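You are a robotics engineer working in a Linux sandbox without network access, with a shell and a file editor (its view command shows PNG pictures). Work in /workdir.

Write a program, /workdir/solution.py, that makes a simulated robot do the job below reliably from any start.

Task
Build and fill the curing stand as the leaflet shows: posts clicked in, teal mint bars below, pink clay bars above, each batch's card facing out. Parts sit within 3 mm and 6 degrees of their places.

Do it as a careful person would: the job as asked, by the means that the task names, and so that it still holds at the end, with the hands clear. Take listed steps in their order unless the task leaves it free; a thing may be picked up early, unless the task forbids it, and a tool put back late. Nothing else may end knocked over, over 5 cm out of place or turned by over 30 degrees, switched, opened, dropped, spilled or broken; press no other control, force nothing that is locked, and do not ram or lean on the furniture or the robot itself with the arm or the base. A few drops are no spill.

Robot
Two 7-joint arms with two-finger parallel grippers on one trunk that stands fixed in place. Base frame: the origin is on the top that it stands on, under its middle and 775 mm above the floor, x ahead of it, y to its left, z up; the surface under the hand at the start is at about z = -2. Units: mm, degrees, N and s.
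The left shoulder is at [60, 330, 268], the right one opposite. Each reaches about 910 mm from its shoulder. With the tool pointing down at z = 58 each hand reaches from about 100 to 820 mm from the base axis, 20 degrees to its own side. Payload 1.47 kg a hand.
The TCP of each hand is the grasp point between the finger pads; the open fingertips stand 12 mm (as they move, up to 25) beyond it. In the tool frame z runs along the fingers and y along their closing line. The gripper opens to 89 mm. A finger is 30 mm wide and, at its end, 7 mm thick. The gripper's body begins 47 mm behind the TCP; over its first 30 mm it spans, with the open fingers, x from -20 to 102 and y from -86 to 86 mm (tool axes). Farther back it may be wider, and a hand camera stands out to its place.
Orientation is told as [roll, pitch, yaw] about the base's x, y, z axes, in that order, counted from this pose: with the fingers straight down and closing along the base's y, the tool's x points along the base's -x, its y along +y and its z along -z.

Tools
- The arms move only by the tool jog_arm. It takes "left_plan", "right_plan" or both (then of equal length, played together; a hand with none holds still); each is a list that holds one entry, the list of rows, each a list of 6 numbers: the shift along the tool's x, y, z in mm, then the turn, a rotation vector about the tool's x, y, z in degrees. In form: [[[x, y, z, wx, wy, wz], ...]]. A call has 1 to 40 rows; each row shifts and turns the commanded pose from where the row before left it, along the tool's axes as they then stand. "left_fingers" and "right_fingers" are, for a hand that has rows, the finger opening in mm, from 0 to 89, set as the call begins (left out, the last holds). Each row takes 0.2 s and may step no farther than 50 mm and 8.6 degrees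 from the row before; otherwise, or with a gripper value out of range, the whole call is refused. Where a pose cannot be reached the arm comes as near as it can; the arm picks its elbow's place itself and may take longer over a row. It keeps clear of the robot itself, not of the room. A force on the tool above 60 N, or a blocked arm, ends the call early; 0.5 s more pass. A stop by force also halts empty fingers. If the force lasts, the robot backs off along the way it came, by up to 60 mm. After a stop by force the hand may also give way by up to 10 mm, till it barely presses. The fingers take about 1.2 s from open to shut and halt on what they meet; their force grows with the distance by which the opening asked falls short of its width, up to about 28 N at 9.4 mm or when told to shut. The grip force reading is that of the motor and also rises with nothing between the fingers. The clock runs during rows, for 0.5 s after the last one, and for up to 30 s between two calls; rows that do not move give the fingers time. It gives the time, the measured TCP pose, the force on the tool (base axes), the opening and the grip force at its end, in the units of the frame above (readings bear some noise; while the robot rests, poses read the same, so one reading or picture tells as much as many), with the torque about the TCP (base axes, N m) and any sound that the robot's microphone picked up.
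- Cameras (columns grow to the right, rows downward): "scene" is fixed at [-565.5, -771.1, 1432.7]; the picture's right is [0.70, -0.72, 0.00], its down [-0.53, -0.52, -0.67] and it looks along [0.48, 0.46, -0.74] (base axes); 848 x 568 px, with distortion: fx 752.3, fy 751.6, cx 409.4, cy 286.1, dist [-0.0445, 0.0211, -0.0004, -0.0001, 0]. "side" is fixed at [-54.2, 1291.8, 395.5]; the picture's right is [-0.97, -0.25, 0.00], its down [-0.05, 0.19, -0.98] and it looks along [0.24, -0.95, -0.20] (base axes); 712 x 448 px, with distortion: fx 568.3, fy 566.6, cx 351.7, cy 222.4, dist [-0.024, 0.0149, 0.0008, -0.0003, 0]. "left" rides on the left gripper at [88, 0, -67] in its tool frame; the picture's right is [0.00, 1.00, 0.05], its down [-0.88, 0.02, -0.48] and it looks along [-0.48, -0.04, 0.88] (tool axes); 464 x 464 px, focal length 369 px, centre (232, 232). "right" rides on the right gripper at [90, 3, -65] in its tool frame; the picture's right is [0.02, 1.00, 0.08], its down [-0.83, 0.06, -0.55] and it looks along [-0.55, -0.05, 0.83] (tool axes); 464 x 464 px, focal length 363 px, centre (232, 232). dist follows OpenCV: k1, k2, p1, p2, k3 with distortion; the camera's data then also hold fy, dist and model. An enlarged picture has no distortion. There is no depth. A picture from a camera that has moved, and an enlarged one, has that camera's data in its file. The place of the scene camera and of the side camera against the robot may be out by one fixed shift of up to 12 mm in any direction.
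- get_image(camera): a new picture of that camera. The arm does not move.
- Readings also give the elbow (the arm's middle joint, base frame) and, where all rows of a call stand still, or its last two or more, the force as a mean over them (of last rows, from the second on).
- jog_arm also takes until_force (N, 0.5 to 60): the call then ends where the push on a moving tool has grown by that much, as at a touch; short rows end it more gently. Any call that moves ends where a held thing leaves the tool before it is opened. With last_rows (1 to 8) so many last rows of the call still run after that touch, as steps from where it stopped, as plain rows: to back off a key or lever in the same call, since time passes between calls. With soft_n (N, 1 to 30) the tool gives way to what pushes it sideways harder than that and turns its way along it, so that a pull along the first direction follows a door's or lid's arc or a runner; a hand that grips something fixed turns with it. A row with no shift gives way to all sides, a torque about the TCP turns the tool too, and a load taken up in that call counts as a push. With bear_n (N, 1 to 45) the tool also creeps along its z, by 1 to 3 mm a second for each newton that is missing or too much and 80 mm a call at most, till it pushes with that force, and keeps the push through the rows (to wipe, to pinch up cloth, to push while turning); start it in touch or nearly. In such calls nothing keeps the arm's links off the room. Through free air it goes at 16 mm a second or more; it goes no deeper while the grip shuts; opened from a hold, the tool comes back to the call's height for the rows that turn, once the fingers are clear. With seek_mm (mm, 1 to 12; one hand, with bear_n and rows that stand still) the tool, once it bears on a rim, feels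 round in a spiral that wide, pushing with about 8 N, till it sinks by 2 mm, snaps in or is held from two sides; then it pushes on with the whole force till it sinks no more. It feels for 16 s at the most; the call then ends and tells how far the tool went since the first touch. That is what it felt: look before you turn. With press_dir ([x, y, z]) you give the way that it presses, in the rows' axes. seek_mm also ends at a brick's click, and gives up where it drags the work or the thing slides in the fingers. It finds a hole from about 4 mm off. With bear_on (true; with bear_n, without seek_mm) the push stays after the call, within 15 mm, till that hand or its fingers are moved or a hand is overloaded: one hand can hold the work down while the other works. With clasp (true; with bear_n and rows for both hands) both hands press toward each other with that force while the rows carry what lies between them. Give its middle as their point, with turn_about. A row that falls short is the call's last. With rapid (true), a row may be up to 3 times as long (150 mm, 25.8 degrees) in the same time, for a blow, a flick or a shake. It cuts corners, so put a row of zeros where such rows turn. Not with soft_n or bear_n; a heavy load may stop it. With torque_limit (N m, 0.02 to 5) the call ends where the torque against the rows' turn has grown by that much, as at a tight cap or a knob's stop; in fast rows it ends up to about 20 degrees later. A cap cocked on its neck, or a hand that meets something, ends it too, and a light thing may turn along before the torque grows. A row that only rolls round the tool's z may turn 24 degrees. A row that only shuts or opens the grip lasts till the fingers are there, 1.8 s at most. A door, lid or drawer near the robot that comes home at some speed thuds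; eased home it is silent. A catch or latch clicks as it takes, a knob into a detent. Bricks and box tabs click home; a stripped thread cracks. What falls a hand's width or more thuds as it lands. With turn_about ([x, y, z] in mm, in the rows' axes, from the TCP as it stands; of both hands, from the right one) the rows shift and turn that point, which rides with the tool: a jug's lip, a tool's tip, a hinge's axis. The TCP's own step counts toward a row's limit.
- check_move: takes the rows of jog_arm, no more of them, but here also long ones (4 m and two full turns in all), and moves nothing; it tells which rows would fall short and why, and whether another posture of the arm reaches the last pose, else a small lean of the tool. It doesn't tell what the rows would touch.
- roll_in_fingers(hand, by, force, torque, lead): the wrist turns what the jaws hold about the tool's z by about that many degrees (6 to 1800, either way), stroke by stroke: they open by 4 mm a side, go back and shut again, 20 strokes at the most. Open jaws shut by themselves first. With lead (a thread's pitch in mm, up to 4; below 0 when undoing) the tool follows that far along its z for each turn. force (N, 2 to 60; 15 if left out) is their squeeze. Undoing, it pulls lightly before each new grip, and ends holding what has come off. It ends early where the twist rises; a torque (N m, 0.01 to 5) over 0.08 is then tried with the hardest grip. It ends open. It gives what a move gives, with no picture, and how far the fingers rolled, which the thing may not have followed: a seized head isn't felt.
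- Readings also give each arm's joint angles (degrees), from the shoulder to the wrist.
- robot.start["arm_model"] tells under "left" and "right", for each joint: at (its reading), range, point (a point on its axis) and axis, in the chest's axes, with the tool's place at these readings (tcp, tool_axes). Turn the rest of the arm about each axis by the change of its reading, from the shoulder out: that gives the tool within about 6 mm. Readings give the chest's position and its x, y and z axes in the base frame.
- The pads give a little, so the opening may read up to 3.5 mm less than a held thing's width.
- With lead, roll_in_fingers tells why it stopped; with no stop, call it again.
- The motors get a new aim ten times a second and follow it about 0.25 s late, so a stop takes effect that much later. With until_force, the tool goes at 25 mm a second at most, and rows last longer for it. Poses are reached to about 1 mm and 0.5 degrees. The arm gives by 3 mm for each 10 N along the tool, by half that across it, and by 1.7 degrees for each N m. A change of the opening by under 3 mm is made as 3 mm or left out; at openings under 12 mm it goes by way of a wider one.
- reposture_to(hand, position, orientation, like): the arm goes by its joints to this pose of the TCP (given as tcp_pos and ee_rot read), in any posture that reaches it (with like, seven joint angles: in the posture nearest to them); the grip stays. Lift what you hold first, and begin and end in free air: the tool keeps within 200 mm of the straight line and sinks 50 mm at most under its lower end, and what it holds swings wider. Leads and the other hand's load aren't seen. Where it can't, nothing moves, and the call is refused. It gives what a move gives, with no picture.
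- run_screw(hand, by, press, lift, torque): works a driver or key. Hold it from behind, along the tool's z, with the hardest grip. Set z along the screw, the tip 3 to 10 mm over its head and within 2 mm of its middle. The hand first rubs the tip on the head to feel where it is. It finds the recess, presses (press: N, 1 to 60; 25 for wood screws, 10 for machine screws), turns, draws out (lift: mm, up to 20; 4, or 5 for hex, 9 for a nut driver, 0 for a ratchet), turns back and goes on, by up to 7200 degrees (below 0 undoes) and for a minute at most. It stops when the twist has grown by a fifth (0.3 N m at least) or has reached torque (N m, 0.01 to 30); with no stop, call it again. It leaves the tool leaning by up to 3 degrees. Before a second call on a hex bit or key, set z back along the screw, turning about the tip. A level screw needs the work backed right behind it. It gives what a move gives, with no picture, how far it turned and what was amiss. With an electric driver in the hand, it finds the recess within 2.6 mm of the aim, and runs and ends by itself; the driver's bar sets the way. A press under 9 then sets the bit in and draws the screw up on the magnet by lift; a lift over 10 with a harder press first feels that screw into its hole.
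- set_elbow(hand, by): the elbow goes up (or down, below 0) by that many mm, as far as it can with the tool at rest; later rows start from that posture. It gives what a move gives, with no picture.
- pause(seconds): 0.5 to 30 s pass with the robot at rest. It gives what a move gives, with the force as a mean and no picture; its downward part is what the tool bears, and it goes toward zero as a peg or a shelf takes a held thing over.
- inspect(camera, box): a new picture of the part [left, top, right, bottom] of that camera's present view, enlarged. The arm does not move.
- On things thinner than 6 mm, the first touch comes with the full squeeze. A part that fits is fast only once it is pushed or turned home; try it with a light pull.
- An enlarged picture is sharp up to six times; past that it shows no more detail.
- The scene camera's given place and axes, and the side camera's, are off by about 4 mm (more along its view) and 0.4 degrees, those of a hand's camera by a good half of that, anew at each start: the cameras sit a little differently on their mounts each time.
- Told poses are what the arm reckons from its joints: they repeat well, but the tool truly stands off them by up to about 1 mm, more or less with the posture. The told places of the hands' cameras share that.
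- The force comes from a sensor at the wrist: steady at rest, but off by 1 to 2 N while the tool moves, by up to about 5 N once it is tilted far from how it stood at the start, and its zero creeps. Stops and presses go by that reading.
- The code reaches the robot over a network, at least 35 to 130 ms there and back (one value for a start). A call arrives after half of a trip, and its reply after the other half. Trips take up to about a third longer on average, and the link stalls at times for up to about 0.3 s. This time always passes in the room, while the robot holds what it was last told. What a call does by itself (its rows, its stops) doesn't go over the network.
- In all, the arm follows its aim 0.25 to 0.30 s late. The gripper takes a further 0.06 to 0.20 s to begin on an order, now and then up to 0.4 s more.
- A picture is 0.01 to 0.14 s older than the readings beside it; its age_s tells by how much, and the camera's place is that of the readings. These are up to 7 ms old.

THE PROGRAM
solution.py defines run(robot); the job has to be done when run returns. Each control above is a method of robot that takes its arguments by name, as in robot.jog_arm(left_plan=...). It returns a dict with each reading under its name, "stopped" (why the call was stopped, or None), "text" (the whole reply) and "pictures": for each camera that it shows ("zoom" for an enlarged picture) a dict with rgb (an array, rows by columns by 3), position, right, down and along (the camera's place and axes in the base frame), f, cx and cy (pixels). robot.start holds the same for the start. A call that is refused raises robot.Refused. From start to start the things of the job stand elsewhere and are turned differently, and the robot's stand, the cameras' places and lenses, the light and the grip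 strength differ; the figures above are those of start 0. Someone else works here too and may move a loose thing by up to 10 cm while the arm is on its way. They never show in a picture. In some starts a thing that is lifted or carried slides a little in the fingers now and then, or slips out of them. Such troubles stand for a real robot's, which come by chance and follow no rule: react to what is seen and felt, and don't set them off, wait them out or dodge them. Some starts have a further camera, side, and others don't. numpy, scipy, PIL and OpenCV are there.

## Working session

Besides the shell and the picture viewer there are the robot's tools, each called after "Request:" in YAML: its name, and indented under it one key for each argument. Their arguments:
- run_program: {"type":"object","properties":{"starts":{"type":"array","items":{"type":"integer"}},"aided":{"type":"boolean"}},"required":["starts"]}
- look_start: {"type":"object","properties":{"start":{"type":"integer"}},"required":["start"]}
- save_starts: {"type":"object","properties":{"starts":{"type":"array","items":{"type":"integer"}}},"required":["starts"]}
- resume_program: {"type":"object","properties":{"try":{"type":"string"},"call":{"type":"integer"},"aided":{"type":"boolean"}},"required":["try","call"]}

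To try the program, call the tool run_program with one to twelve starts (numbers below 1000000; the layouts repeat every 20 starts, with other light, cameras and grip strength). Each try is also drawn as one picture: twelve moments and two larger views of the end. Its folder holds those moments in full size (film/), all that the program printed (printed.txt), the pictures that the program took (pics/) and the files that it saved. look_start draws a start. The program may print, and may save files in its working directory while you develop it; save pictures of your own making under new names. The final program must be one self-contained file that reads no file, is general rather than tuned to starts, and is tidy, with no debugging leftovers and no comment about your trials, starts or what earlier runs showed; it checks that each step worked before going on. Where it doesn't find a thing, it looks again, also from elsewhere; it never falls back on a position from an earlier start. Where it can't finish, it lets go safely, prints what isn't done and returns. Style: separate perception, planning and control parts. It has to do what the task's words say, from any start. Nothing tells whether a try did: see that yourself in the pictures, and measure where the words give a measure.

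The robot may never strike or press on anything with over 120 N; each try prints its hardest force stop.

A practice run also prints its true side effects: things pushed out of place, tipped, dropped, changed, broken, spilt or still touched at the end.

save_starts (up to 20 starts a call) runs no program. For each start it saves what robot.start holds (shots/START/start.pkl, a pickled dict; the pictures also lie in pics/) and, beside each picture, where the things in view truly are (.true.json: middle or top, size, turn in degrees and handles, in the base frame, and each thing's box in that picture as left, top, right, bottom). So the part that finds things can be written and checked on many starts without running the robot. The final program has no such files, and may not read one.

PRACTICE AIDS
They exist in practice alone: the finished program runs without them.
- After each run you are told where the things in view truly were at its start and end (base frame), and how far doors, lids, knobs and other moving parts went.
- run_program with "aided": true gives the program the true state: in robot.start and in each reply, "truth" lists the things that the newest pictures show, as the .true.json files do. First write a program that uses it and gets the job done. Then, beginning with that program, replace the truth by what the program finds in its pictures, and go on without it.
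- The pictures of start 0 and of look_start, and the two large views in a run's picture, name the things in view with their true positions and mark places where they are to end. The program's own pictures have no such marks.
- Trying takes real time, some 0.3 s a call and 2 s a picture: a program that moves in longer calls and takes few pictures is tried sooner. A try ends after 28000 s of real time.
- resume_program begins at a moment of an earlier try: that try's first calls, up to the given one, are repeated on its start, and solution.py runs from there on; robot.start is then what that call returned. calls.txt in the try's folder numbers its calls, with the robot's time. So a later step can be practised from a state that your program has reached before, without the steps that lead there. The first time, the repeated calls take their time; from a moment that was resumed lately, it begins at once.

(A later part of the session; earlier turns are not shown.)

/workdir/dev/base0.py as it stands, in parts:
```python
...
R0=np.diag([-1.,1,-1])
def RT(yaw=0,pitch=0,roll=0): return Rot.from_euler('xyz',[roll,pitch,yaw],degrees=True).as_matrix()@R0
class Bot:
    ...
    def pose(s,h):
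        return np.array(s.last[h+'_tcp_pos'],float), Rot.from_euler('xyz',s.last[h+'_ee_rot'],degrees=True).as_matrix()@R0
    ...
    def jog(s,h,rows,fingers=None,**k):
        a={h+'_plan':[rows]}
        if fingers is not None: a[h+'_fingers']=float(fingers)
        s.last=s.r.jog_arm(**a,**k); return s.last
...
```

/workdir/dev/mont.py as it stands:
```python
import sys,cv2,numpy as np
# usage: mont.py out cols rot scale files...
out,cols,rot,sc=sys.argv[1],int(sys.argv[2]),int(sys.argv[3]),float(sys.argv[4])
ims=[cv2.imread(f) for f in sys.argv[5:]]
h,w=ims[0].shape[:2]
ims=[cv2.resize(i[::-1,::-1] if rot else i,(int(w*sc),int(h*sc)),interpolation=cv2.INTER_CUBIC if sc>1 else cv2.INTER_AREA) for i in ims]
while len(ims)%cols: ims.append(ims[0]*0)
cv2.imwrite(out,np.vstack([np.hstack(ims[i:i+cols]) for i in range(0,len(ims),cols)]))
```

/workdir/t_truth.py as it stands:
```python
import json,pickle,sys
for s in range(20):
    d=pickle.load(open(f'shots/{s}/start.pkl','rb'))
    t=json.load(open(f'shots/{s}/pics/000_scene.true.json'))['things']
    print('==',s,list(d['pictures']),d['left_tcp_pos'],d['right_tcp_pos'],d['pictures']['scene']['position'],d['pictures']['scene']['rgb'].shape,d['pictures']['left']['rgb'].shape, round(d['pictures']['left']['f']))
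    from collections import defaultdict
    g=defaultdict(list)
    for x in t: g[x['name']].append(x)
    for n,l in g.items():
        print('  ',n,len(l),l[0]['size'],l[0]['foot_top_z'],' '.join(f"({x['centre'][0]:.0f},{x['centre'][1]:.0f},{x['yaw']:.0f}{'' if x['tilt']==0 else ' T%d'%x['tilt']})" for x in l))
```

View /workdir/v/a.png

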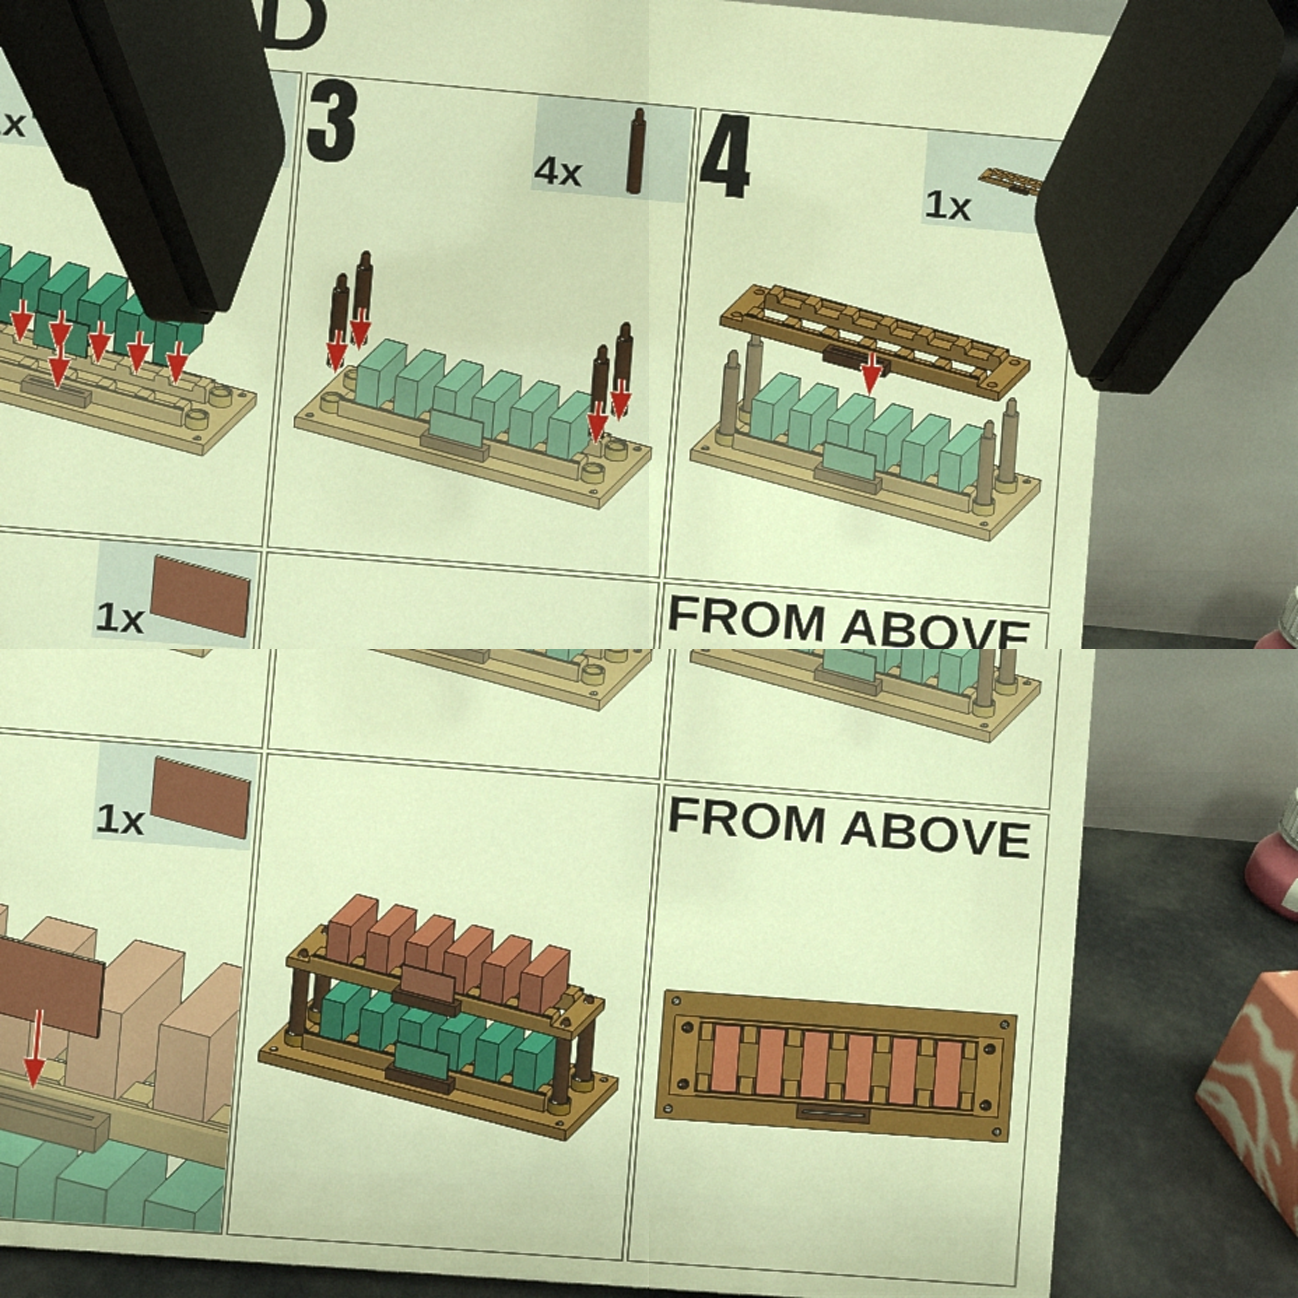

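View /workdir/v/b.png

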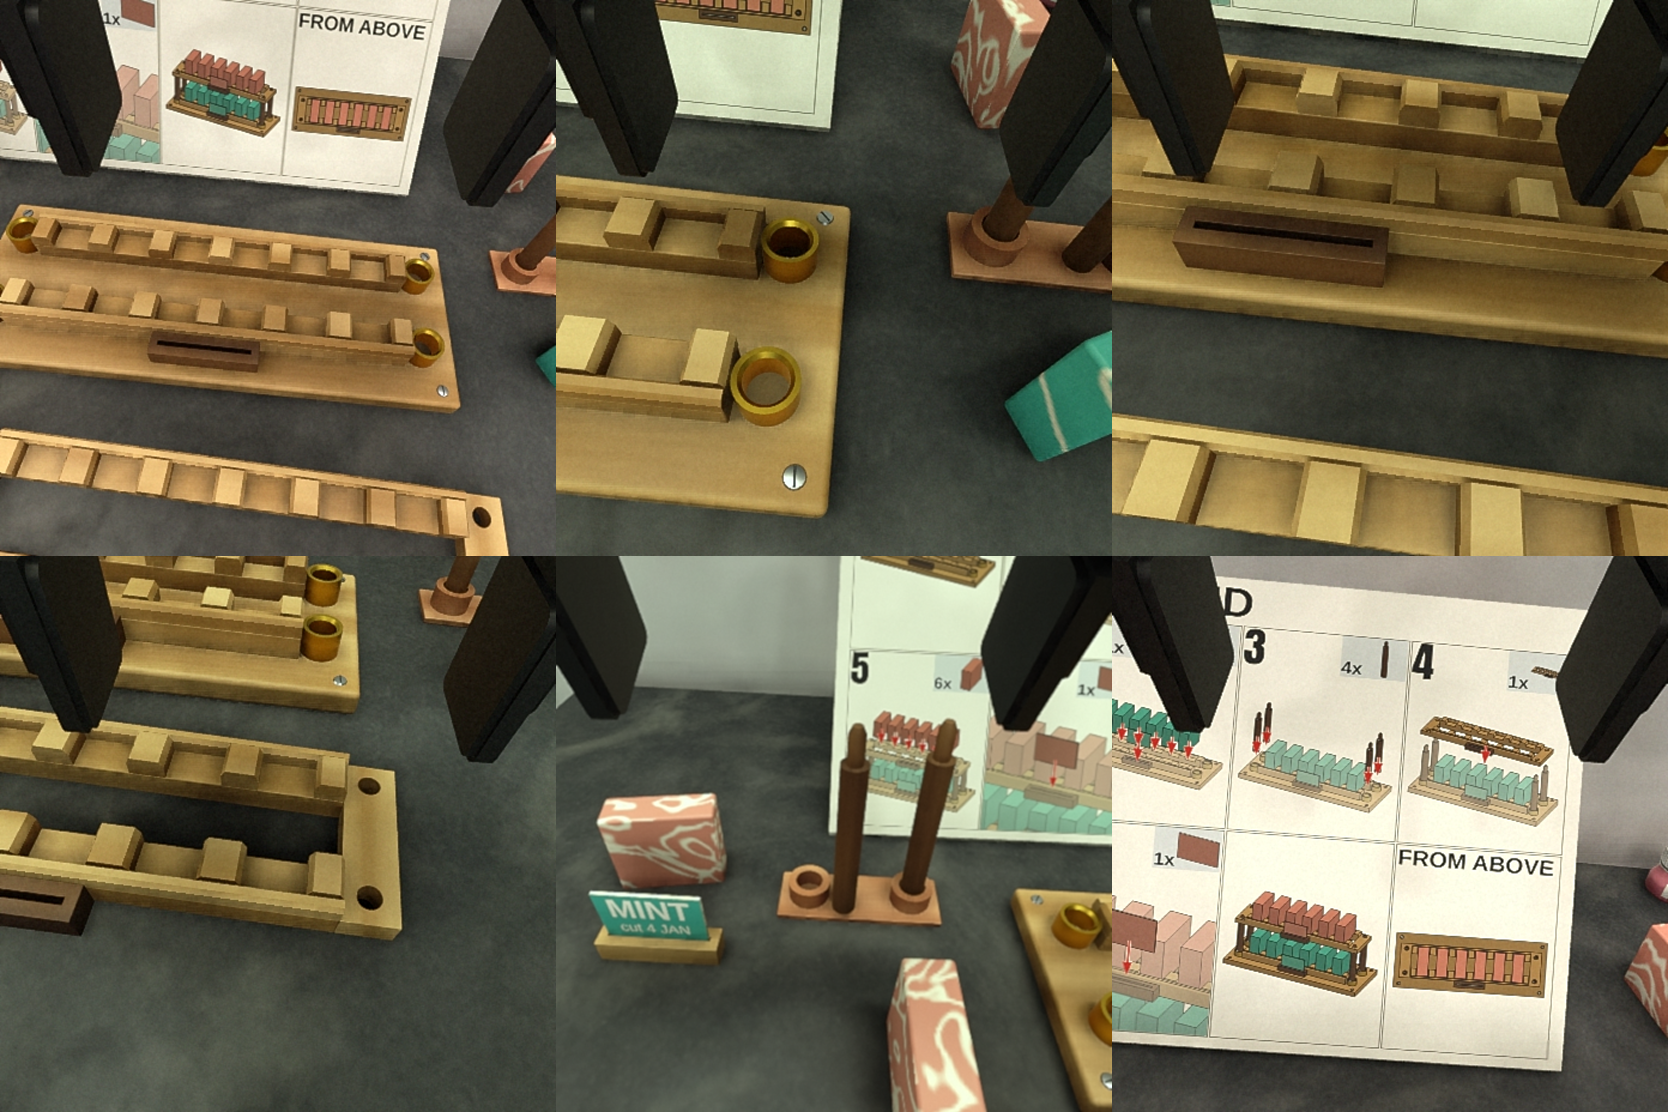

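```bash
cd /workdir; cat >> dev/base0.py <<'E'
def look_pose(b,h,target,dist,yaw,pitch):
    """tool pose so that camera looks at target from dist"""
    pic=b.r.start['pictures'][h]
    p0=np.array(b.r.start[h+'_tcp_pos']); Ra=Rot.from_euler('xyz',b.r.start[h+'_ee_rot'],degrees=True).as_matrix()@R0
    c=Ra.T@(pic['position']-p0); a=Ra.T@(pic['along']-0.2*pic['down']); a/=np.linalg.norm(a)
    R=RT(yaw,pitch)
    return np.array(target)-R@(c+dist*a),R
E
cat dev/base0.py - > solution.py <<'E'
def run(robot):
    b=Bot(robot)
    log=[]
    def go(h,p,R,**k):
        q0=b.last[h+'_joint angles']; r=b.go(h,p,R,**k); log.append((h,q0,np.array(p),R,r[h+'_joint angles'])); return r
    go('right',[520,20,200],RT(0,-25))
    for w in [89,60,40,24,12,0]:
        b.jog('right',[[0]*6]*7,w); print(w,b.last['right_width'],b.last['right_grip_force'],b.last['right_tcp_pos'],b.last['time']); b.pic('right','fing%d'%w)
    b.pic('right','fing0z',[140,240,330,430])
    # gripper seen from the other hand
    go('right',[400,-50,250],RT(0,0),fingers=89)
    p,R=look_pose(b,'left',[400,-50,310],330,-90,-65); go('left',p,R,fingers=89)
    b.pic('left','g_side')
    go('right',[400,-50,250],RT(-90,0))
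    for w in [89,60,35,22,0]:
        b.jog('right',[[0]*6]*7,w); b.pic('left','g_front%d'%w)
    go('right',[400,-50,250],RT(-179,0),fingers=30); b.pic('left','g_side2')
    go('left',[400,400,300],RT(-40,0))
    # commanded against measured
    for i in range(6):
        r=b.jog('right',[[0.3,0,0,0,0,0]],89); print('tiny',r['right_tcp_pos'],r['time'])
    i=0
    for tgt,d,yaw,pitch in [([425,35,10],380,-170,20),([425,35,10],380,-90,20),([425,35,10],380,0,35),([425,35,10],330,0,0),([425,35,10],260,-30,-20),
        ([420,-80,10],180,-30,0),([420,-80,10],180,-90,0),([420,-80,10],180,-170,0),([420,-80,10],230,0,35),([420,35,10],230,0,35),([425,150,10],230,0,35),([425,150,10],190,0,0),([425,150,10],190,-90,0),([400,35,10],180,-90,0),([400,35,10],180,0,0),
        ([245,35,10],330,0,35),([245,-80,10],190,0,20),([245,35,10],190,0,20),([245,35,10],190,-90,0),([245,35,10],190,-170,0),([245,130,10],220,-90,20)]:
        p,R=look_pose(b,'right',tgt,d,yaw,pitch)
        if p[2]<150:
            c,Rc=b.pose('right'); go('right',[c[0],c[1],max(c[2],150)],Rc); go('right',[p[0],p[1],150],R)
        p[2]=max(p[2],100)
        go('right',p,R); b.last=robot.pause(seconds=0.5); b.pic('right','v%02d'%i); i+=1
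    go('right',[350,-100,250],RT(-90,0))
    for pos,ori,like in [([350,-100,250],[0,0,-90],[38,-20,0,130,0,70,-50]),([350,-500,250],[0,0,150],[-30,-20,0,130,0,70,0]),([350,-500,250],[0,0,-50],[-30,-20,0,130,0,70,-160]),([350,-500,250],[0,0,-10],[-30,-20,0,130,0,70,160])]:
        try:
            r=robot.reposture_to(hand='right',position=pos,orientation=ori,like=like); b.last=r
            print('REP',r['time'],r['right_tcp_pos'],r['right_ee_rot'],r['right_joint angles'],r['text'][:100].split('\n')[0])
        except robot.Refused as e: print('REF',e)
    pickle.dump(log,open('log.pkl','wb'))
    print('.\n'*1500)
E
```

```text
(no output)
```

Request:
run_program:
  starts: [0]

```text
start 0: the program ran to its end; ended at 161 s after 135 calls; force stops 0; side effects: none; picture: runs/003_start0/film.png
truly, at the start (base frame, mm): upper shelf middle [241.0, 34.0, 9.0], turned -95.0 degrees; mint soap bar middle [480.0, -347.0, 27.0], turned -5.0 degrees; mint soap bar middle [283.0, -261.0, 27.0], turned -161.0 degrees; mint soap bar middle [186.0, 390.0, 27.0], turned -25.0 degrees; mint soap bar middle [236.0, -287.0, 27.0], turned 170.0 degrees; mint soap bar middle [66.0, -215.0, 27.0], turned 153.0 degrees; mint soap bar middle [363.0, -201.0, 27.0], turned -158.0 degrees; mint card middle [418.0, 413.0, 24.0], turned -93.0 degrees; clay soap bar middle [204.0, 272.0, 27.0], turned -112.0 degrees; clay soap bar middle [347.0, 281.0, 27.0], turned 88.0 degrees; clay soap bar middle [477.0, 421.0, 27.0], turned 7.0 degrees; clay soap bar middle [552.0, -190.0, 27.0], turned -82.0 degrees; clay soap bar middle [128.0, 204.0, 27.0], turned 163.0 degrees; clay soap bar middle [294.0, 235.0, 27.0], turned -155.0 degrees; clay card middle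 [381.0, -312.0, 24.0], turned -93.0 degrees; shelf post middle [456.0, 270.0, 64.0], turned -93.0 degrees
truly, at the end (base frame, mm): upper shelf middle [241.0, 34.0, 9.0], turned -95.0 degrees; mint soap bar middle [480.0, -347.0, 27.0], turned -5.0 degrees; mint soap bar middle [283.0, -261.0, 27.0], turned -161.0 degrees; mint soap bar middle [186.0, 390.0, 27.0], turned -25.0 degrees; mint soap bar middle [236.0, -287.0, 27.0], turned 170.0 degrees; mint soap bar middle [66.0, -215.0, 27.0], turned 153.0 degrees; mint soap bar middle [363.0, -201.0, 27.0], turned -158.0 degrees; mint card middle [418.0, 413.0, 24.0], turned -93.0 degrees; clay soap bar middle [204.0, 272.0, 27.0], turned -112.0 degrees; clay soap bar middle [347.0, 281.0, 27.0], turned 88.0 degrees; clay soap bar middle [477.0, 421.0, 27.0], turned 7.0 degrees; clay soap bar middle [552.0, -190.0, 27.0], turned -82.0 degrees; clay soap bar middle [128.0, 204.0, 27.0], turned 163.0 degrees; clay soap bar middle [294.0, 235.0, 27.0], turned -155.0 degrees; clay card middle [381.0, -312.0, 24.0], turned -93.0 degrees; shelf post middle [456.0, 270.0, 64.0], turned -93.0 degrees

.
.
.
.
.
.
.
.
.
.
.
.
.
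.
.
.
.
.
.
.
.
.
.
.
.
.
.
.
.
.
.
.
.
.
.
.
.
.
.
.
.
.
.
.
.
.
.
.
.
.
.
.
.
.
.
.
.
.
.
.
.
.
.
.
.
.
.
.
.
.
.
.
.
.
.
.
.
.
.
.
.
.
.
.
.
.
.
.
.
.
.
.
.
.
.
.
.
.
.
.
.
.
.
.
.
.
.
.
.
.
.
.
.
.
.
.
.
.
.
.
.
.
.
.
.
.
.
.
.
.
.
.
.
.
.
.
.
.
.
.
.
.
.
.
.
.
.
.
.
.
.
.
.
.
.
.
.
.
.
.
.
.
.
.
.
.
.
.
.
.
.
.
.
.
.
.
.
.
.
.
.
.
.
.
.
.
.
.
.
.
.
.
.
.
.
.
.
.
.
.
.
.
.
.
.
.
.
.
.
.
.
.
.
.
.
.
.
.
.
.
.
.
.
.
.
.
.
.
.
.
.
.
.
.
.
.
.
.
.
.
.
.
.
.
.
.
.
.
.
.
.
.
.
.
.
.
.
.
.
.
.
.
.
.
.
.
.
.
.
.
.
.
.
.
.
.
.
.
.
.
.
.
.
.
.
.
.
.
.
.
.
.
.
.
.
.
.
.
.
.
.
.
.
.
.
.
.
.
.
.
.
.
.
.
.
.
.
.
.
.
.
.
.
.
.
.
.
.
.
.
.
.
.
.
.
.
.
.
.
.
.
.
.
.
.
.
.
.
.
.
.
.
.
.
.
.
.
.
.
.
.
.
.
.
.
.
.
.
.
.
.
.
.
.
.
.
.
.
.
.
.
.
.
.
.
.
.
.
.
.
.
.
.
.
.
.
.
.
.
.
.
.
.
.
.
.
.
.
.
.
.
.
.
.
.
.
.
.
.
.
.
.
.
.
.
.
.
.
.
.
.
.
.
.
.
.
.
.
.
.
.
.
.
.
.
.
.
.
.
.
.
.
.
.
.
.
.
.
.
.
.
.
.
.
.
.
.
.
.
.
.
.
.
.
.
.
.
.
.
.
.
.
.
.
.
.
.
.
.
.
.
.
.
.
.
.
.
.
.
.
.
.
.
.
.
.
.
.
.
.
.
.
.
.
.
.
.
.
.
.
.
.
.
.
.
.
.
.
.
.
.
.
.
.
.
.
.
.
.
.
.
.
.
.
.
.
.
.
.
.
.
.
.
.
.
.
.
.
.
.
.
.
.
.
.
.
.
.
.
.
.
.
.
.
.
.
.
.
.
.
.
.
.
.
.
.
.
.
.
.
.
.
.
.
.
.
.
.
.
.
.
.
.
.
.
.
.
.
.
.
.
.
.
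.
.
.
.
.
.
.
.
.
.
.
.
.
.
.
.
.
.
.
.
.
.
.
.
.
.
.
.
.
.
.
.
.
.
.
.
.
.
.
.
.
.
.
.
.
.
.
.
.
.
.
.
.
.
.
.
.
.
.
.
.
.
.
.
.
.
.
.
.
.
.
.
.
.
.
.
.
.
.
.
.
.
.
.
.
.
.
.
.
.
.
.
.
.
.
.
.
.
.
.
.
.
.
.
.
.
.
.
.
.
.
.
.
.
.
.
.
.
.
.
.
.
.
.
.
.
.
.
.
.
.
.
.
.
.
.
.
.
.
.
.
.
.
.
.
.
.
.
.
.
.
.
.
.
.
.
.
.
.
.
.
.
.
.
.
.
.
.
.
.
.
.
.
.
.
.
.
.
.
.
.
.
.
.
.
.
.
.
.
.
.
.
.
.
.
.
.
.
.
.
.
.
.
.
.
.
.
.
.
.
.
.
.
.
.
.
.
.
.
.
.
.
.
.
.
.
.
.
.
.
.
.
.
.
.
.
.
.
.
.
.
.
.
.
.
.
.
.
.
.
.
.
.
.
.
.
.
.
.
.
.
.
.
.
.
.
.
.
.
.
.
.
.
.
.
.
.
.
.
.
.
.
.
.
.
.
.
.
.
.
.
.
.
.
.
.
.
.
.
.
.
.
.
.
.
.
.
.
.
.
.
.
.
.
.
.
.
.
.
.
.
.
.
.
.
.
.
.
.
.
.
.
.
.
.
.
.
.
.
.
.
.
.
.
.
.
.
.
.
.
.
.
.
.
.
.
.
.
.
.
.
.
.
.
.
.
.
.
.
.
.
.
.
.
.
.
.
.
.
.
.
.
.
.
.
.
.
.
.
.
.
.
.
.
.
.
.
.
.
.
.
.
.
.
.
.
.
.
.
.
.
.
.
.
.
.
.
.
.
.
.
.
.
.
.
.
.
.
.
.
.
.
.
.
.
.
.
.
.
.
.
.
.
.
.
.
.
.
.
.
.
.
.
.
.
.
.
.
.
.
.
.
.
.
.
.
.
.
.
.
.
.
.
.
.
.
.
.
.
.
.
.
.
.
.
.
.
.
.
.
.
.
.
.
.
.
.
.
.
.
.
.
.
.
.
.
.
.
.
.
.
.
.
.
.
.
.
.
.
.
.
.
.
.
.
.
.
.
.
.
.
.
.
.
.
.
.
.
.
.
.
.
.
.
.
.
.
.
.
.
.
.
.
.
.
.
.
.
.
.
.
.
.
.
.
.
.
.
.
.
.
.
.
.
.
.
.
.
.
.
.
.
.
.
.
.
.
.
.
.
.
.
.
.
.
.
.
.
.
.
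.
.
.
.
.
.
.
.
.
.
.
.
.
.
.
.
.
.
.
.
.
.
.
.
.
.
.
.
.
.
.
.
.
.
.
.
```

Request:
save_starts:
  starts: [20,28,34,40]

```text
shots/20: start.pkl, pics/000_scene.true.json, pics/000_right.true.json, pics/000_left.true.json, pics/000_side.true.json
shots/28: start.pkl, pics/000_scene.true.json, pics/000_right.true.json, pics/000_left.true.json, pics/000_side.true.json
shots/34: start.pkl, pics/000_scene.true.json, pics/000_right.true.json, pics/000_left.true.json, pics/000_side.true.json
shots/40: start.pkl, pics/000_scene.true.json, pics/000_right.true.json, pics/000_left.true.json, pics/000_side.true.json
```

```bash
cd /workdir; grep -v '^\.$' runs/003_start0/printed.txt | grep -v ' go ' | cut -c1-200; sed -i 's/for s in range(20)/for s in map(int,sys.argv[1:])/' t_truth.py; python3 t_truth.py 20 28 34 40 | cut -c1-170 | grep -v card; R=runs/003_start0; python3 dev/mont.py v/a.png 4 1 0.9 $R/g_{side,front89,front60,front35,front22,front0,side2}.png $R/fing{0z,89,40,12,0}.png
```

```text
89 88.7 0.0 [519.9, 19.8, 200.0] 3.4
60 59.8 0.0 [520.0, 19.6, 199.9] 6.0
40 40.1 0.0 [520.0, 19.7, 199.9] 8.7
24 24.1 0.1 [520.0, 19.7, 199.8] 11.2
12 11.9 0.0 [520.0, 19.7, 199.8] 13.6
0 0.0 22.4 [520.0, 19.7, 199.7] 15.9
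tiny [400.4, -50.4, 250.0] 43.4
tiny [400.4, -50.4, 250.0] 44.2
tiny [401.0, -49.9, 250.1] 45.0
tiny [401.7, -50.4, 250.2] 45.8
tiny [401.6, -50.3, 250.2] 46.5
tiny [401.6, -50.3, 250.2] 47.3
REP 147.7 [350.4, -100.4, 250.0] [-0.1, 0.0, -90.0] [39.6, -20.0, -1.1, 133.3, -0.4, 66.8, -51.3] time: 147.7
REP 149.9 [349.8, -500.8, 249.9] [-0.1, -0.2, 149.8] [-29.8, -26.8, -0.6, 138.8, -0.2, 68.2, -0.1] time: 149.9
REP 153.7 [349.9, -500.3, 250.3] [0.1, 0.1, -50.0] [-18.3, -27.6, -10.5, 138.9, -5.0, 68.3, -155.7] time: 153.7
REP 160.6 [350.1, -500.3, 249.6] [-0.2, -0.1, -9.9] [-36.0, -27.2, 4.9, 139.1, 2.3, 67.9, 157.4] time: 160.6

== 20 ['scene', 'right', 'left', 'side'] [370.2, 277.4, 310.8] [463.0, 5.6, 319.6] [ 368.1 -705.9  733.9] (568, 848, 3) (464, 464, 3) 319
   upper shelf 1 [293.0, 90.0, 22.0] [-2.0, 20.0] (241,34,-95)
   mint soap bar 6 [22.0, 63.0, 56.0] [-2.0, 55.0] (480,-347,-5) (282,-261,-161) (186,389,-25) (236,-287,170) (66,-215,153) (363,-201,-158)
   clay soap bar 6 [22.0, 63.0, 56.0] [-2.0, 55.0] (204,272,-112) (347,281,88) (477,421,7) (552,-190,-82) (128,204,163) (294,235,-155)
   shelf post 1 [14.0, 14.0, 122.0] [3.0, 124.0] (456,270,-93)
== 28 ['scene', 'right', 'left', 'side'] [349.5, 176.7, 343.0] [433.2, -163.2, 301.3] [322.6 865.5 710.1] (568, 848, 3) (464, 464, 3) 319
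   upper shelf 1 [340.0, 104.0, 21.0] [-10.0, 11.0] (259,40,111)
   mint soap bar 6 [26.0, 73.0, 55.0] [-10.0, 45.0] (236,344,-108) (432,517,-177) (258,-413,119) (498,222,71) (272,259,-50) (650,331,-105)
   clay soap bar 6 [26.0, 73.0, 55.0] [-10.0, 45.0] (199,-285,-3) (406,-298,135) (310,-222,-13) (402,369,-145) (569,-370,-127) (456,-231,-10 T180)
   shelf post 1 [17.0, 17.0, 118.0] [-6.0, 112.0] (502,293,-73)
== 34 ['scene', 'right', 'left', 'side'] [390.6, 508.1, 285.5] [390.1, 32.8, 305.1] [-141.4 1135.7 1016. ] (568, 848, 3) (464, 464, 3) 362
   upper shelf 1 [323.0, 99.0, 21.0] [-2.0, 18.0] (219,188,-92)
   mint soap bar 6 [25.0, 69.0, 54.0] [-2.0, 22.0] (370,398,127 T90) (70,-86,-47) (332,-153,84) (309,440,-67) (314,200,157) (393,585,53)
   clay soap bar 6 [25.0, 69.0, 54.0] [-2.0, 52.0] (67,464,119) (340,-54,44) (193,-107,98) (252,468,-13) (538,-151,3) (320,-292,34)
   shelf post 1 [16.0, 16.0, 118.0] [1.0, 119.0] (464,364,-91)
== 40 ['scene', 'right', 'left', 'side'] [361.3, 333.1, 312.2] [462.8, -15.5, 319.6] [ 346.1 -607.3  853.5] (568, 848, 3) (464, 464, 3) 298
   upper shelf 1 [293.0, 90.0, 22.0] [-2.0, 20.0] (241,34,-95)
   mint soap bar 6 [22.0, 63.0, 56.0] [-2.0, 55.0] (480,-347,-5) (283,-261,-161) (186,390,-25) (236,-287,170) (66,-215,153) (363,-201,-158)
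   clay soap bar 6 [22.0, 63.0, 56.0] [-2.0, 55.0] (204,272,-112) (347,281,88) (477,421,7) (552,-190,-82) (128,204,163) (294,235,-155)
   shelf post 1 [14.0, 14.0, 122.0] [3.0, 124.0] (456,270,-93)
```

View /workdir/v/a.png

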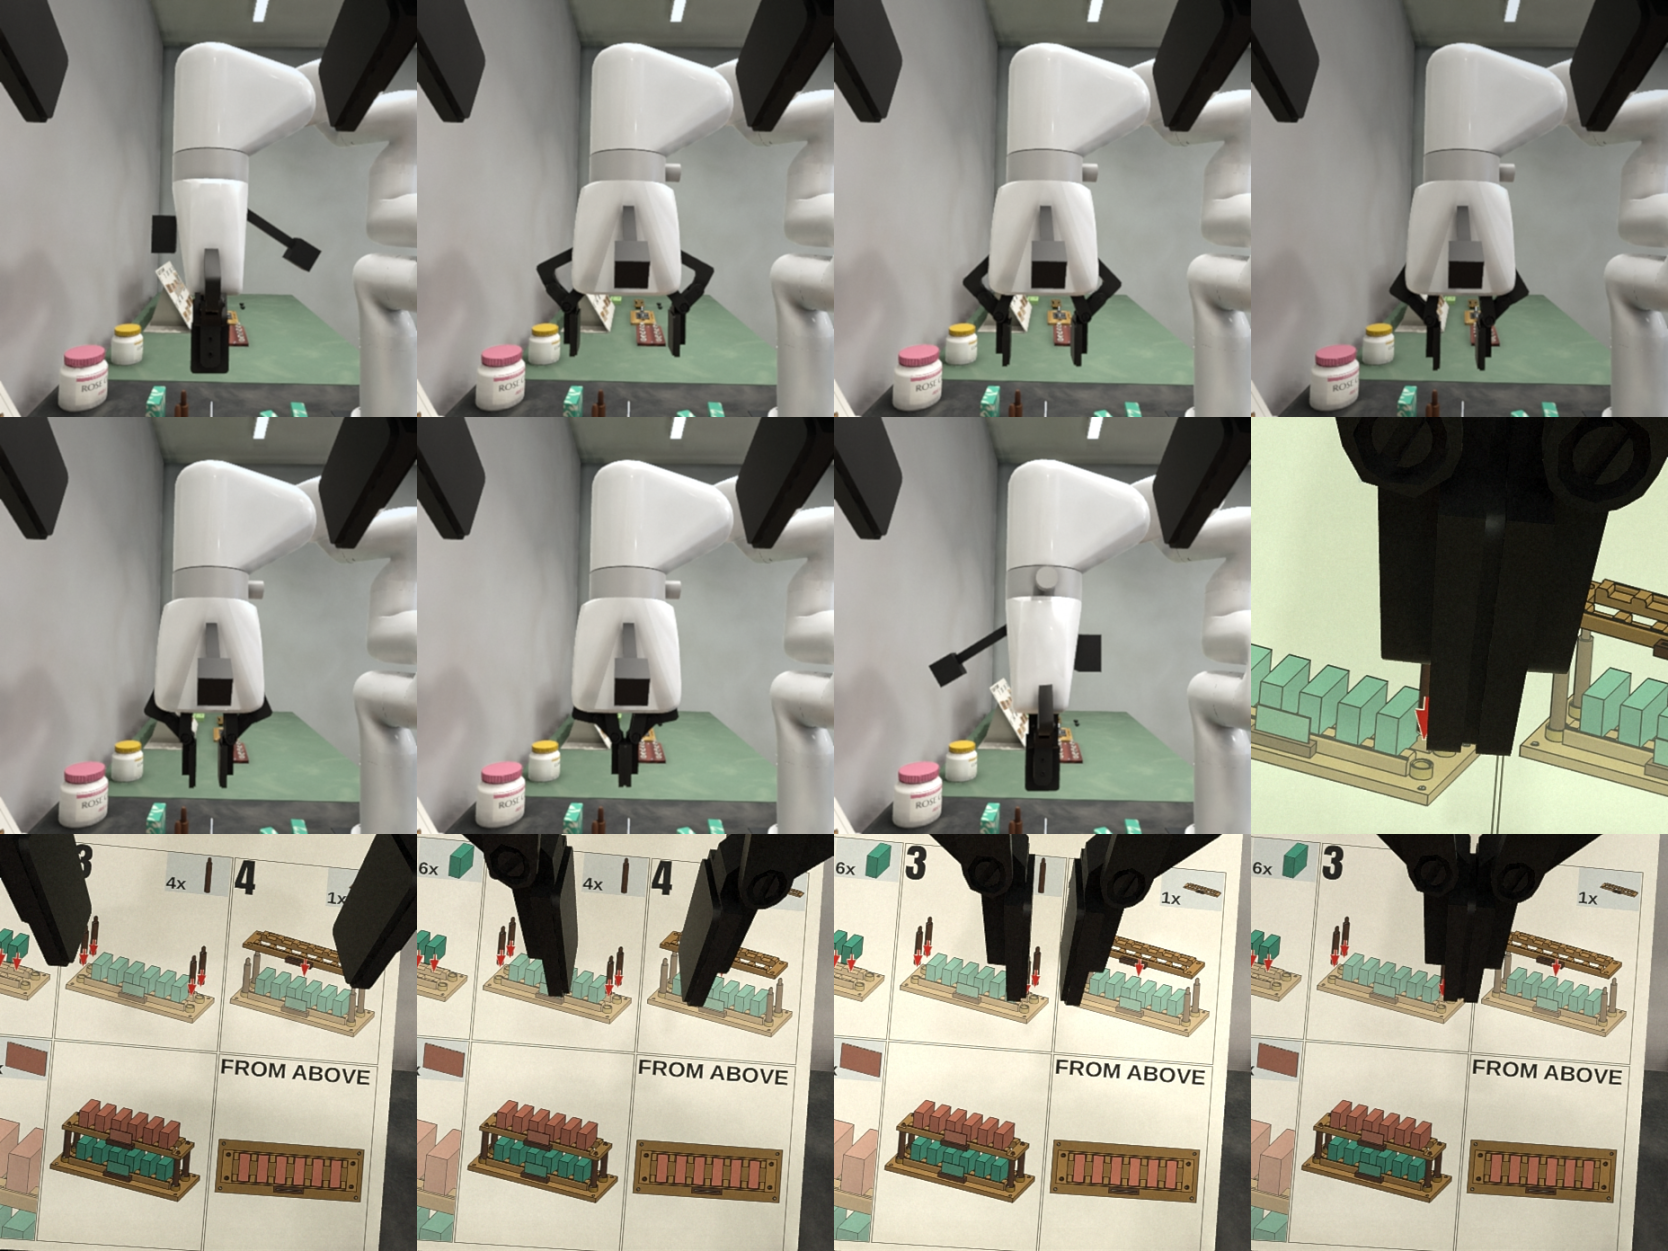

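```bash
cd /workdir; cat > dev/ba0.py <<'E'
import sys,glob,pickle,numpy as np,cv2
from scipy.spatial.transform import Rotation as Rot
from scipy.optimize import least_squares
np.set_printoptions(precision=3,suppress=True,linewidth=150)
R0=np.diag([-1.,1,-1])
V=[]
for f in sorted(glob.glob('runs/003_start0/v*.pkl'))+['runs/003_start0/fing89.pkl']:
    p,r=pickle.load(open(f,'rb'))
    Rc=np.c_[p['right'],p['down'],p['along']]; u,_,vt=np.linalg.svd(Rc); Rc=u@vt
    Rt=Rot.from_euler('xyz',r['right_ee_rot'],degrees=True).as_matrix()@R0
    V.append(dict(p=p,Rc=Rc,c=p['position'],Rt=Rt,t=np.array(r['right_tcp_pos']),q=r['right_joint angles']))
ct=np.array([v['Rt'].T@(v['c']-v['t']) for v in V]); print(ct.mean(0),ct.std(0))
rr=np.array([Rot.from_matrix(v['Rt'].T@v['Rc']).as_rotvec(degrees=True) for v in V]); print(rr.mean(0),rr.std(0))
Rm=Rot.from_rotvec(rr.mean(0),degrees=True).as_matrix()
sift=cv2.SIFT_create(contrastThreshold=0.015,enable_precise_upscale=True)
for v in V:
    g=cv2.cvtColor(v['p']['rgb'],cv2.COLOR_RGB2GRAY)
    k,d=sift.detectAndCompute(g,None); v['k']=np.array([x.pt for x in k]); v['d']=d
M=[]
f=V[0]['p']['f']
def rays(uv,off=0.5,fs=1): return np.c_[(uv+off-232)/(f*fs),np.ones(len(uv))]
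def epi(Ri,ci,Rj,cj,a,b):
    a=a@Ri.T;b=b@Rj.T;t=cj-ci
    n1=np.cross(t,a);n2=np.cross(t,b)
    return f*np.sum(n1*b,1)/np.sqrt(((n1@Rj)[:,:2]**2).sum(1)+((n2@Ri)[:,:2]**2).sum(1))
for i in range(len(V)):
    for j in range(i):
        m=[a for a,b in cv2.BFMatcher().knnMatch(V[i]['d'],V[j]['d'],k=2) if a.distance<0.75*b.distance]
        if len(m)<5: continue
        a=V[i]['k'][[x.queryIdx for x in m]];b=V[j]['k'][[x.trainIdx for x in m]]
        e=epi(V[i]['Rc'],V[i]['c'],V[j]['Rc'],V[j]['c'],rays(a),rays(b)); ok=(abs(e)<10)&(np.linalg.norm(a-b,axis=1)>3)
        if ok.sum()>=8: M.append((i,j,a[ok],b[ok]))
print(len(M),sum(len(m[2]) for m in M))
def poses(x,per=None):
    dR=Rot.from_rotvec(x[:3],degrees=True).as_matrix(); out=[]
    for k,v in enumerate(V):
        R=v['Rc']@dR;c=v['c']+v['Rc']@x[3:6]
        if per is not None: R=Rot.from_rotvec(per[k,:3],degrees=True).as_matrix()@R;c=c+per[k,3:]
        out.append((R,c))
    return out
def res(x,per=None,fs=1):
    P=poses(x,per); return np.concatenate([epi(*P[i],*P[j],rays(a,fs=fs),rays(b,fs=fs)) for i,j,a,b in M])
print('before',np.median(abs(res(np.zeros(6)))))
s=least_squares(res,np.zeros(6),loss='soft_l1',f_scale=0.3); print(s.x,'tool shift',Rm@s.x[3:],np.median(abs(s.fun)))
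s1=least_squares(lambda x:res(x[:6],fs=1+x[6]/100),np.r_[s.x,0],loss='soft_l1',f_scale=0.3); print(s1.x,np.median(abs(s1.fun)))
def r2(x):
    per=x[6:].reshape(-1,6); return np.r_[res(x[:6],per),(per/np.array([.08]*3+[.5]*3)).ravel()*0.3]
s2=least_squares(r2,np.r_[s.x,np.zeros(6*len(V))],loss='soft_l1',f_scale=0.4,max_nfev=15); print(s2.x[:6],np.median(abs(s2.fun)))
for v,p in zip(V,s2.x[6:].reshape(-1,6)): print(p,v['q'])
pickle.dump(([(v['p']['rgb'],R,c,f) for v,(R,c) in zip(V,poses(s2.x[:6],s2.x[6:].reshape(-1,6)))],s2.x[:6],Rm,ct.mean(0)),open('dev/views0.pkl','wb'))
E
time python3 dev/ba0.py
cat > dev/kin0.py <<'E'
import pickle,numpy as np
from scipy.spatial.transform import Rotation as Rot
np.set_printoptions(precision=1,suppress=True,linewidth=150)
st=pickle.load(open('shots/0/start.pkl','rb'))
def fk(h,q):
    m=st['arm_model'][h];R=np.eye(3);t=np.array([0,0,268.]);A=[];P=[]
    for i in range(7):
        a=np.array(m['axis'][i]);a/=np.linalg.norm(a);p=np.array(m['point'][i])
        A.append(R@a);P.append(R@p+t)
        Ri=Rot.from_rotvec(a*np.radians(q[i]-m['at'][i])).as_matrix()
        t=t+R@(p-Ri@p);R=R@Ri
    return R@np.array(m['tcp'])+t,R@np.array(m['tool_axes']).T,np.array(A),np.array(P)
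if __name__=='__main__':
  for h in ('left','right'):
    p,R,A,P=fk(h,np.zeros(7)); print(h,p,R.round(3).tolist(),A.round(2).tolist(),P.round(1).tolist())
  for h,q0,p,R,q1 in pickle.load(open('runs/003_start0/log.pkl','rb'))[:34]:
    q=np.array(q0,float);pa,Ra,_,_=fk(h,q);rv=Rot.from_matrix(Ra.T@R).as_rotvec()
    for k in np.linspace(0,1,40):
        pk=pa+(p-pa)*k;Rk=Ra@Rot.from_rotvec(rv*k).as_matrix()
        for it in range(2):
            pc,Rc,A,P=fk(h,q);J=np.r_[np.cross(A,pc-P).T/1000,A.T]
            q=q+np.degrees(np.linalg.pinv(J)@np.r_[(pk-pc)/1000,Rot.from_matrix(Rk@Rc.T).as_rotvec()])
    print(h[0],np.array(q1),'err',np.array(q1)-q,'fk',fk(h,q1)[0]-p)
E
python3 dev/kin0.py
```

```text
[ 89.856   2.521 -66.809] [0.112 0.122 0.175]
[-22.795 -28.888  84.63 ] [0.044 0.079 0.03 ]
95 3103
before 1.4116522571901036
[ 0.221  0.372 -0.096  1.763 -0.294  0.586] tool shift [-0.034  1.709  0.786] 0.3740218214842202
[ 0.225  0.361 -0.098  1.814 -0.331 -0.364  0.44 ] 0.3716052505558614
[ 0.017  0.501 -0.089  1.148 -1.083  1.309] 0.3194384720662128
[ 0.022 -0.305 -0.022 -0.62  -0.242 -0.573] [16.9, -16.9, 31.5, 126.1, -4.9, 52.7, 41.3]
[-0.025 -0.195 -0.039 -1.028  0.206  0.072] [27.8, -4.4, 4.6, 114.8, 19.9, 60.4, -66.4]
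[-0.012  0.162  0.114  0.747 -0.284  0.093] [25.8, 59.0, 11.5, 21.3, 16.6, 119.8, -119.2]
[-0.127 -0.005  0.051 -0.587 -0.339  0.185] [40.9, 6.4, 8.6, 106.0, -1.0, 67.7, -130.1]
[ 0.001  0.09  -0.081  0.21   0.27   0.242] [51.3, 12.6, 9.3, 112.6, -26.3, 57.9, -74.8]
[ 0.06   0.004  0.23   0.024 -1.249  0.171] [31.7, 7.2, 1.0, 129.3, -0.5, 43.6, -117.1]
[-0.245  0.038 -0.061  0.666  0.559 -0.542] [30.6, 3.2, 1.1, 134.4, -0.5, 42.3, -57.9]
[-1.197  0.149  0.365  0.133  3.742 -2.815] [29.0, -0.1, 5.9, 138.5, 0.0, 41.6, 24.8]
[-0.63  -1.218 -0.035 -4.425  1.95   0.944] [20.3, 42.7, 5.2, 73.0, 10.7, 96.4, -156.6]
[ 0.162 -0.068  0.162 -0.218 -0.485  0.363] [28.2, 60.5, 9.7, 42.8, 11.4, 106.0, -144.6]
[ 0.002  0.162  0.138  0.753 -0.241 -0.092] [30.2, 69.0, 11.3, 24.2, 10.7, 115.4, -141.0]
[-0.02  -0.302 -0.001 -1.19   0.288 -0.267] [48.7, 35.4, 4.2, 85.9, -3.1, 58.5, -126.2]
[-0.021  0.677 -0.337  3.57  -0.01   0.434] [59.3, 30.4, -10.2, 94.3, 6.0, 56.0, -43.0]
[ 0.029  0.914  0.074  2.938 -0.093 -0.248] [57.5, 12.9, -13.4, 122.1, 4.0, 45.4, -48.4]
[ 0.027 -0.244 -0.107 -0.333  0.364 -0.562] [50.9, 17.7, -5.3, 114.7, 2.3, 47.8, -135.5]
[-0.132  0.112 -0.073  0.711 -0.167 -1.055] [40.9, 23.8, 0.2, 87.8, 21.9, 95.8, -142.3]
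[ 0.664 -0.37  -0.69  -1.266  0.104  0.258] [40.4, 0.4, -0.2, 137.1, 14.8, 58.9, -149.3]
[ 0.033  0.495  0.1    2.298 -0.828  2.275] [49.0, 13.8, 1.4, 120.1, 17.6, 59.9, -140.1]
[-0.072 -1.982 -0.05  -5.656 -0.439 -0.574] [50.1, -4.2, 10.5, 141.3, 1.4, 42.8, -30.7]
[ 0.013 -0.22  -0.026 -0.142 -1.205 -0.338] [44.1, -5.7, 20.5, 142.5, 3.0, 42.9, 52.4]
[ 0.021 -0.069 -0.013  0.434 -0.562  0.356] [59.3, -4.6, 3.4, 145.0, 24.5, 23.4, -48.3]
[ 0.056  0.612  0.001  0.818 -0.175  2.154] [27.2, 11.3, 15.1, 114.6, -31.2, 39.8, -116.6]
left [ -41.   330.  1150.2] [[-1.0, 0.0, -0.0], [-0.0, -1.0, -0.0], [-0.0, -0.0, 1.0]] [[0.0, 0.0, -1.0], [-0.0, 1.0, 0.0], [-0.0, 0.0, -1.0], [-0.0, 1.0, 0.0], [0.0, 0.0, -1.0], [-0.0, 1.0, 0.0], [0.0, 0.0, -1.0]] [[60.0, 330.0, 268.0], [60.0, 330.0, 268.0], [60.0, 330.0, 561.0], [112.5, 330.1, 561.0], [35.0, 330.0, 903.5], [35.0, 330.0, 903.5], [-41.0, 330.0, 1000.4]]
right [ -40.8 -329.9 1150.3] [[-1.0, -0.0, -0.0], [0.0, -1.0, 0.0], [-0.0, 0.0, 1.0]] [[0.0, 0.0, 1.0], [0.0, 1.0, 0.0], [0.0, -0.0, 1.0], [0.0, 1.0, -0.0], [0.0, 0.0, 1.0], [0.0, 1.0, -0.0], [-0.0, 0.0, 1.0]] [[60.0, -330.0, 268.0], [60.0, -330.0, 268.0], [60.0, -330.0, 561.0], [112.5, -330.0, 561.0], [35.1, -330.0, 903.6], [35.1, -330.0, 903.6], [-40.8, -330.0, 1000.5]]
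r [  27.2   11.3   15.1  114.5  -31.3   39.8 -116.6] err [-0.1  0.1  0.1 -0.3 -0.1  0.6  0.1] fk [ 0.2 -0.5  0.5]
r [  22.5   -7.    16.2  120.6    2.2   65.8 -142.4] err [-0.8 -0.5  0.7  0.4  0.3 -0.3 -0.3] fk [-0.5 -0.4  1. ]
l [-26.7 -22.7  11.5 128.5  65.6  97.9  67.8] err [-0.  -0.4 -0.   0.2  0.2 -0.1  0.1] fk [-0.4 -0.2  0.7]
r [ 18.   -6.7  20.6 120.2   2.5  66.2 -52.6] err [ 0.3  0.  -0.2 -0.  -0.1  0.1  0. ] fk [-0.3 -0.1 -0.1]
r [ 13.2  -6.9  25.  120.1   3.3  66.4  35.9] err [ 0.3  0.1 -0.4 -0.1  0.   0.3  0.1] fk [-0.  -0.7  0.1]
l [-49.  -29.8  29.7 128.8  14.6  78.2 114. ] err [ 0.5  0.8 -0.3 -0.5 -0.5 -0.   0.3] fk [2.1 0.3 0.4]
r [ 16.9 -16.9  31.6 126.1  -5.   52.7  41.4] err [-0.   0.   0.2 -0.1 -0.5  0.1  0.7] fk [0.  0.2 0.5]
r [ 27.8  -4.3   4.5 114.7  19.9  60.4 -66.6] err [ 0.1  0.4 -0.2 -0.5 -0.   0.4 -0.5] fk [ 1.1 -0.3 -0.2]
r [  25.8   59.1   11.5   21.1   16.6  119.9 -119.2] err [ 2302.4  -981.9  1307.9  3204.1  1657.1  -523.4 -1614.6] fk [-23.6 -16.5   4.9]
r [  41.     6.2    8.6  106.2   -1.1   67.6 -130. ] err [  1.1 -90.6  20.7 166.2 -20.5 -73.8  -6.8] fk [-0.6 -0.4 -0. ]
r [ 51.3  12.7   9.2 112.5 -26.4  58.  -74.6] err [-0.6  0.1  0.5 -0.2 -0.3  0.1  0.4] fk [ 2.  -0.5 -0. ]
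r [ 51.3  12.6   9.3 112.6 -26.3  57.9 -74.8] err [ 0. -0.  0.  0. -0.  0.  0.] fk [-0.2  0.   0.1]
r [  31.9    3.1    0.8  126.8   -0.1   50.2 -117.3] err [-1.2 -0.   1.2 -0.1 -0.1  0.2  0. ] fk [-0.1 -0.   0.6]
r [  31.7    7.2    1.   129.3   -0.5   43.6 -117.1] err [-0.2  0.   0.2 -0.1 -0.4  0.2  0.1] fk [ 0.3 -0.5  0.3]
r [  31.4    3.     1.3  127.    -0.4   50.  -117.2] err [-0.3 -0.2  0.3  0.2  0.  -0.1 -0.1] fk [-0.1 -0.8  0.3]
r [ 30.7  -0.8   0.8 131.5   0.3  49.4 -58.5] err [-0.7  0.2  0.6 -0.3  0.3  0.2 -0.1] fk [0.9 0.1 0.2]
r [ 30.6   3.3   1.1 134.3  -0.4  42.4 -57.8] err [-0.2 -0.   0.2 -0.  -0.3  0.   0.5] fk [ 0.1 -0.1  0.3]
r [ 30.4  -1.2   1.3 132.   -0.3  49.1 -58. ] err [-0.2 -0.2  0.2  0.2  0.  -0.  -0. ] fk [-0.6 -0.4  0.3]
r [ 29.2  -4.6   5.7 135.8   0.6  48.7  24.3] err [-0.8 -0.1  0.8  0.1  0.1 -0.1 -0.3] fk [-0.  -0.2  0.2]
r [ 29.    0.    5.9 138.4   0.   41.6  24.8] err [-0.2 -0.   0.1  0.1  0.  -0.  -0.2] fk [ 0.1 -0.6 -0.2]
r [ 28.9  -4.7   6.  135.8   0.7  48.7  24.4] err [-0.1 -0.1  0.1  0.   0.1 -0.1  0. ] fk [0.2 0.5 0.9]
r [  19.1   41.9    7.1   71.     9.8   99.2 -155.3] err [ 1.8 -0.  -2.8 -0.1  1.4  0.2 -0.9] fk [ 0.4 -0.3 -0.8]
r [  20.4   42.8    5.2   72.8   10.7   96.6 -156.5] err [ 1.2 -0.1 -1.8 -0.1  1.   0.3 -0.5] fk [-0.3  0.2  0.8]
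r [  20.    41.5    5.6   71.6   10.7   99.  -156. ] err [-0.2 -0.1  0.3  0.4 -0.1 -0.3  0. ] fk [-0.6 -0.3 -1.2]
r [  28.7   62.4    9.8   35.6   11.6  111.2 -143.1] err [-0.3  0.9  1.3 -1.9 -1.   0.9  0.5] fk [0.6 0.6 1.8]
r [  28.2   60.7    9.7   42.5   11.3  106.2 -144.6] err [-0.2 -0.3  0.2  0.5 -0.2 -0.1 -0.2] fk [-0.  -1.2  0.7]
r [  28.5   61.7   10.2   37.3   11.3  110.3 -143.3] err [ 0.1  0.8  0.3 -1.3 -0.2  0.6  0.3] fk [-0.3  1.6 -0.5]
r [  30.    68.7   11.2   24.7   10.8  115.4 -141.1] err [-12336.5  -3162.1  -4743.4  -7341.3  11621.    1547.9  -1950. ] fk [  -5.2 -104.1   -1.1]
r [  30.2   69.    11.3   24.2   10.7  115.4 -141. ] err [-1619.3  -571.4  3335.4  2167.7   434.8  3234.2  1421.5] fk [  -5.6 -102.2   21. ]
r [  30.2   69.2   11.4   23.5   10.6  115.9 -140.8] err [  6.1  13.6   5.1 -26.5  -6.8  12.7   0.7] fk [ 0.  -0.7  0.4]
r [  48.9   33.8    4.    83.    -2.6   63.6 -126.5] err [-8.8  0.  11.8 -0.4 -7.4  0.4  4.4] fk [ 0.  -0.5  0.4]
r [  48.7   35.4    4.2   86.1   -3.1   58.5 -126.2] err [-0.2 -0.1  0.2  0.5 -0.4 -0.5  0.3] fk [-0.2 -0.8 -1.5]
r [  48.4   33.5    4.7   83.7   -3.1   62.6 -126.2] err [-0.3  0.   0.4 -0.1 -0.2 -0.   0.1] fk [-0.   0.6  0.1]
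r [ 59.5  28.3 -10.6  92.1   6.3  60.2 -43. ] err [-0.2  0.1  0.2 -0.3  0.4  0.3 -0.2] fk [-0.6  1.2  1. ]
real	0m14.087s
user	0m17.296s
sys	0m0.330s
```

```bash
cd /workdir; R=runs/003_start0; python3 dev/mont.py v/a.png 3 1 1.2 $R/v{02,06,07,13,17,19}.png
```

```text
(no output)
```

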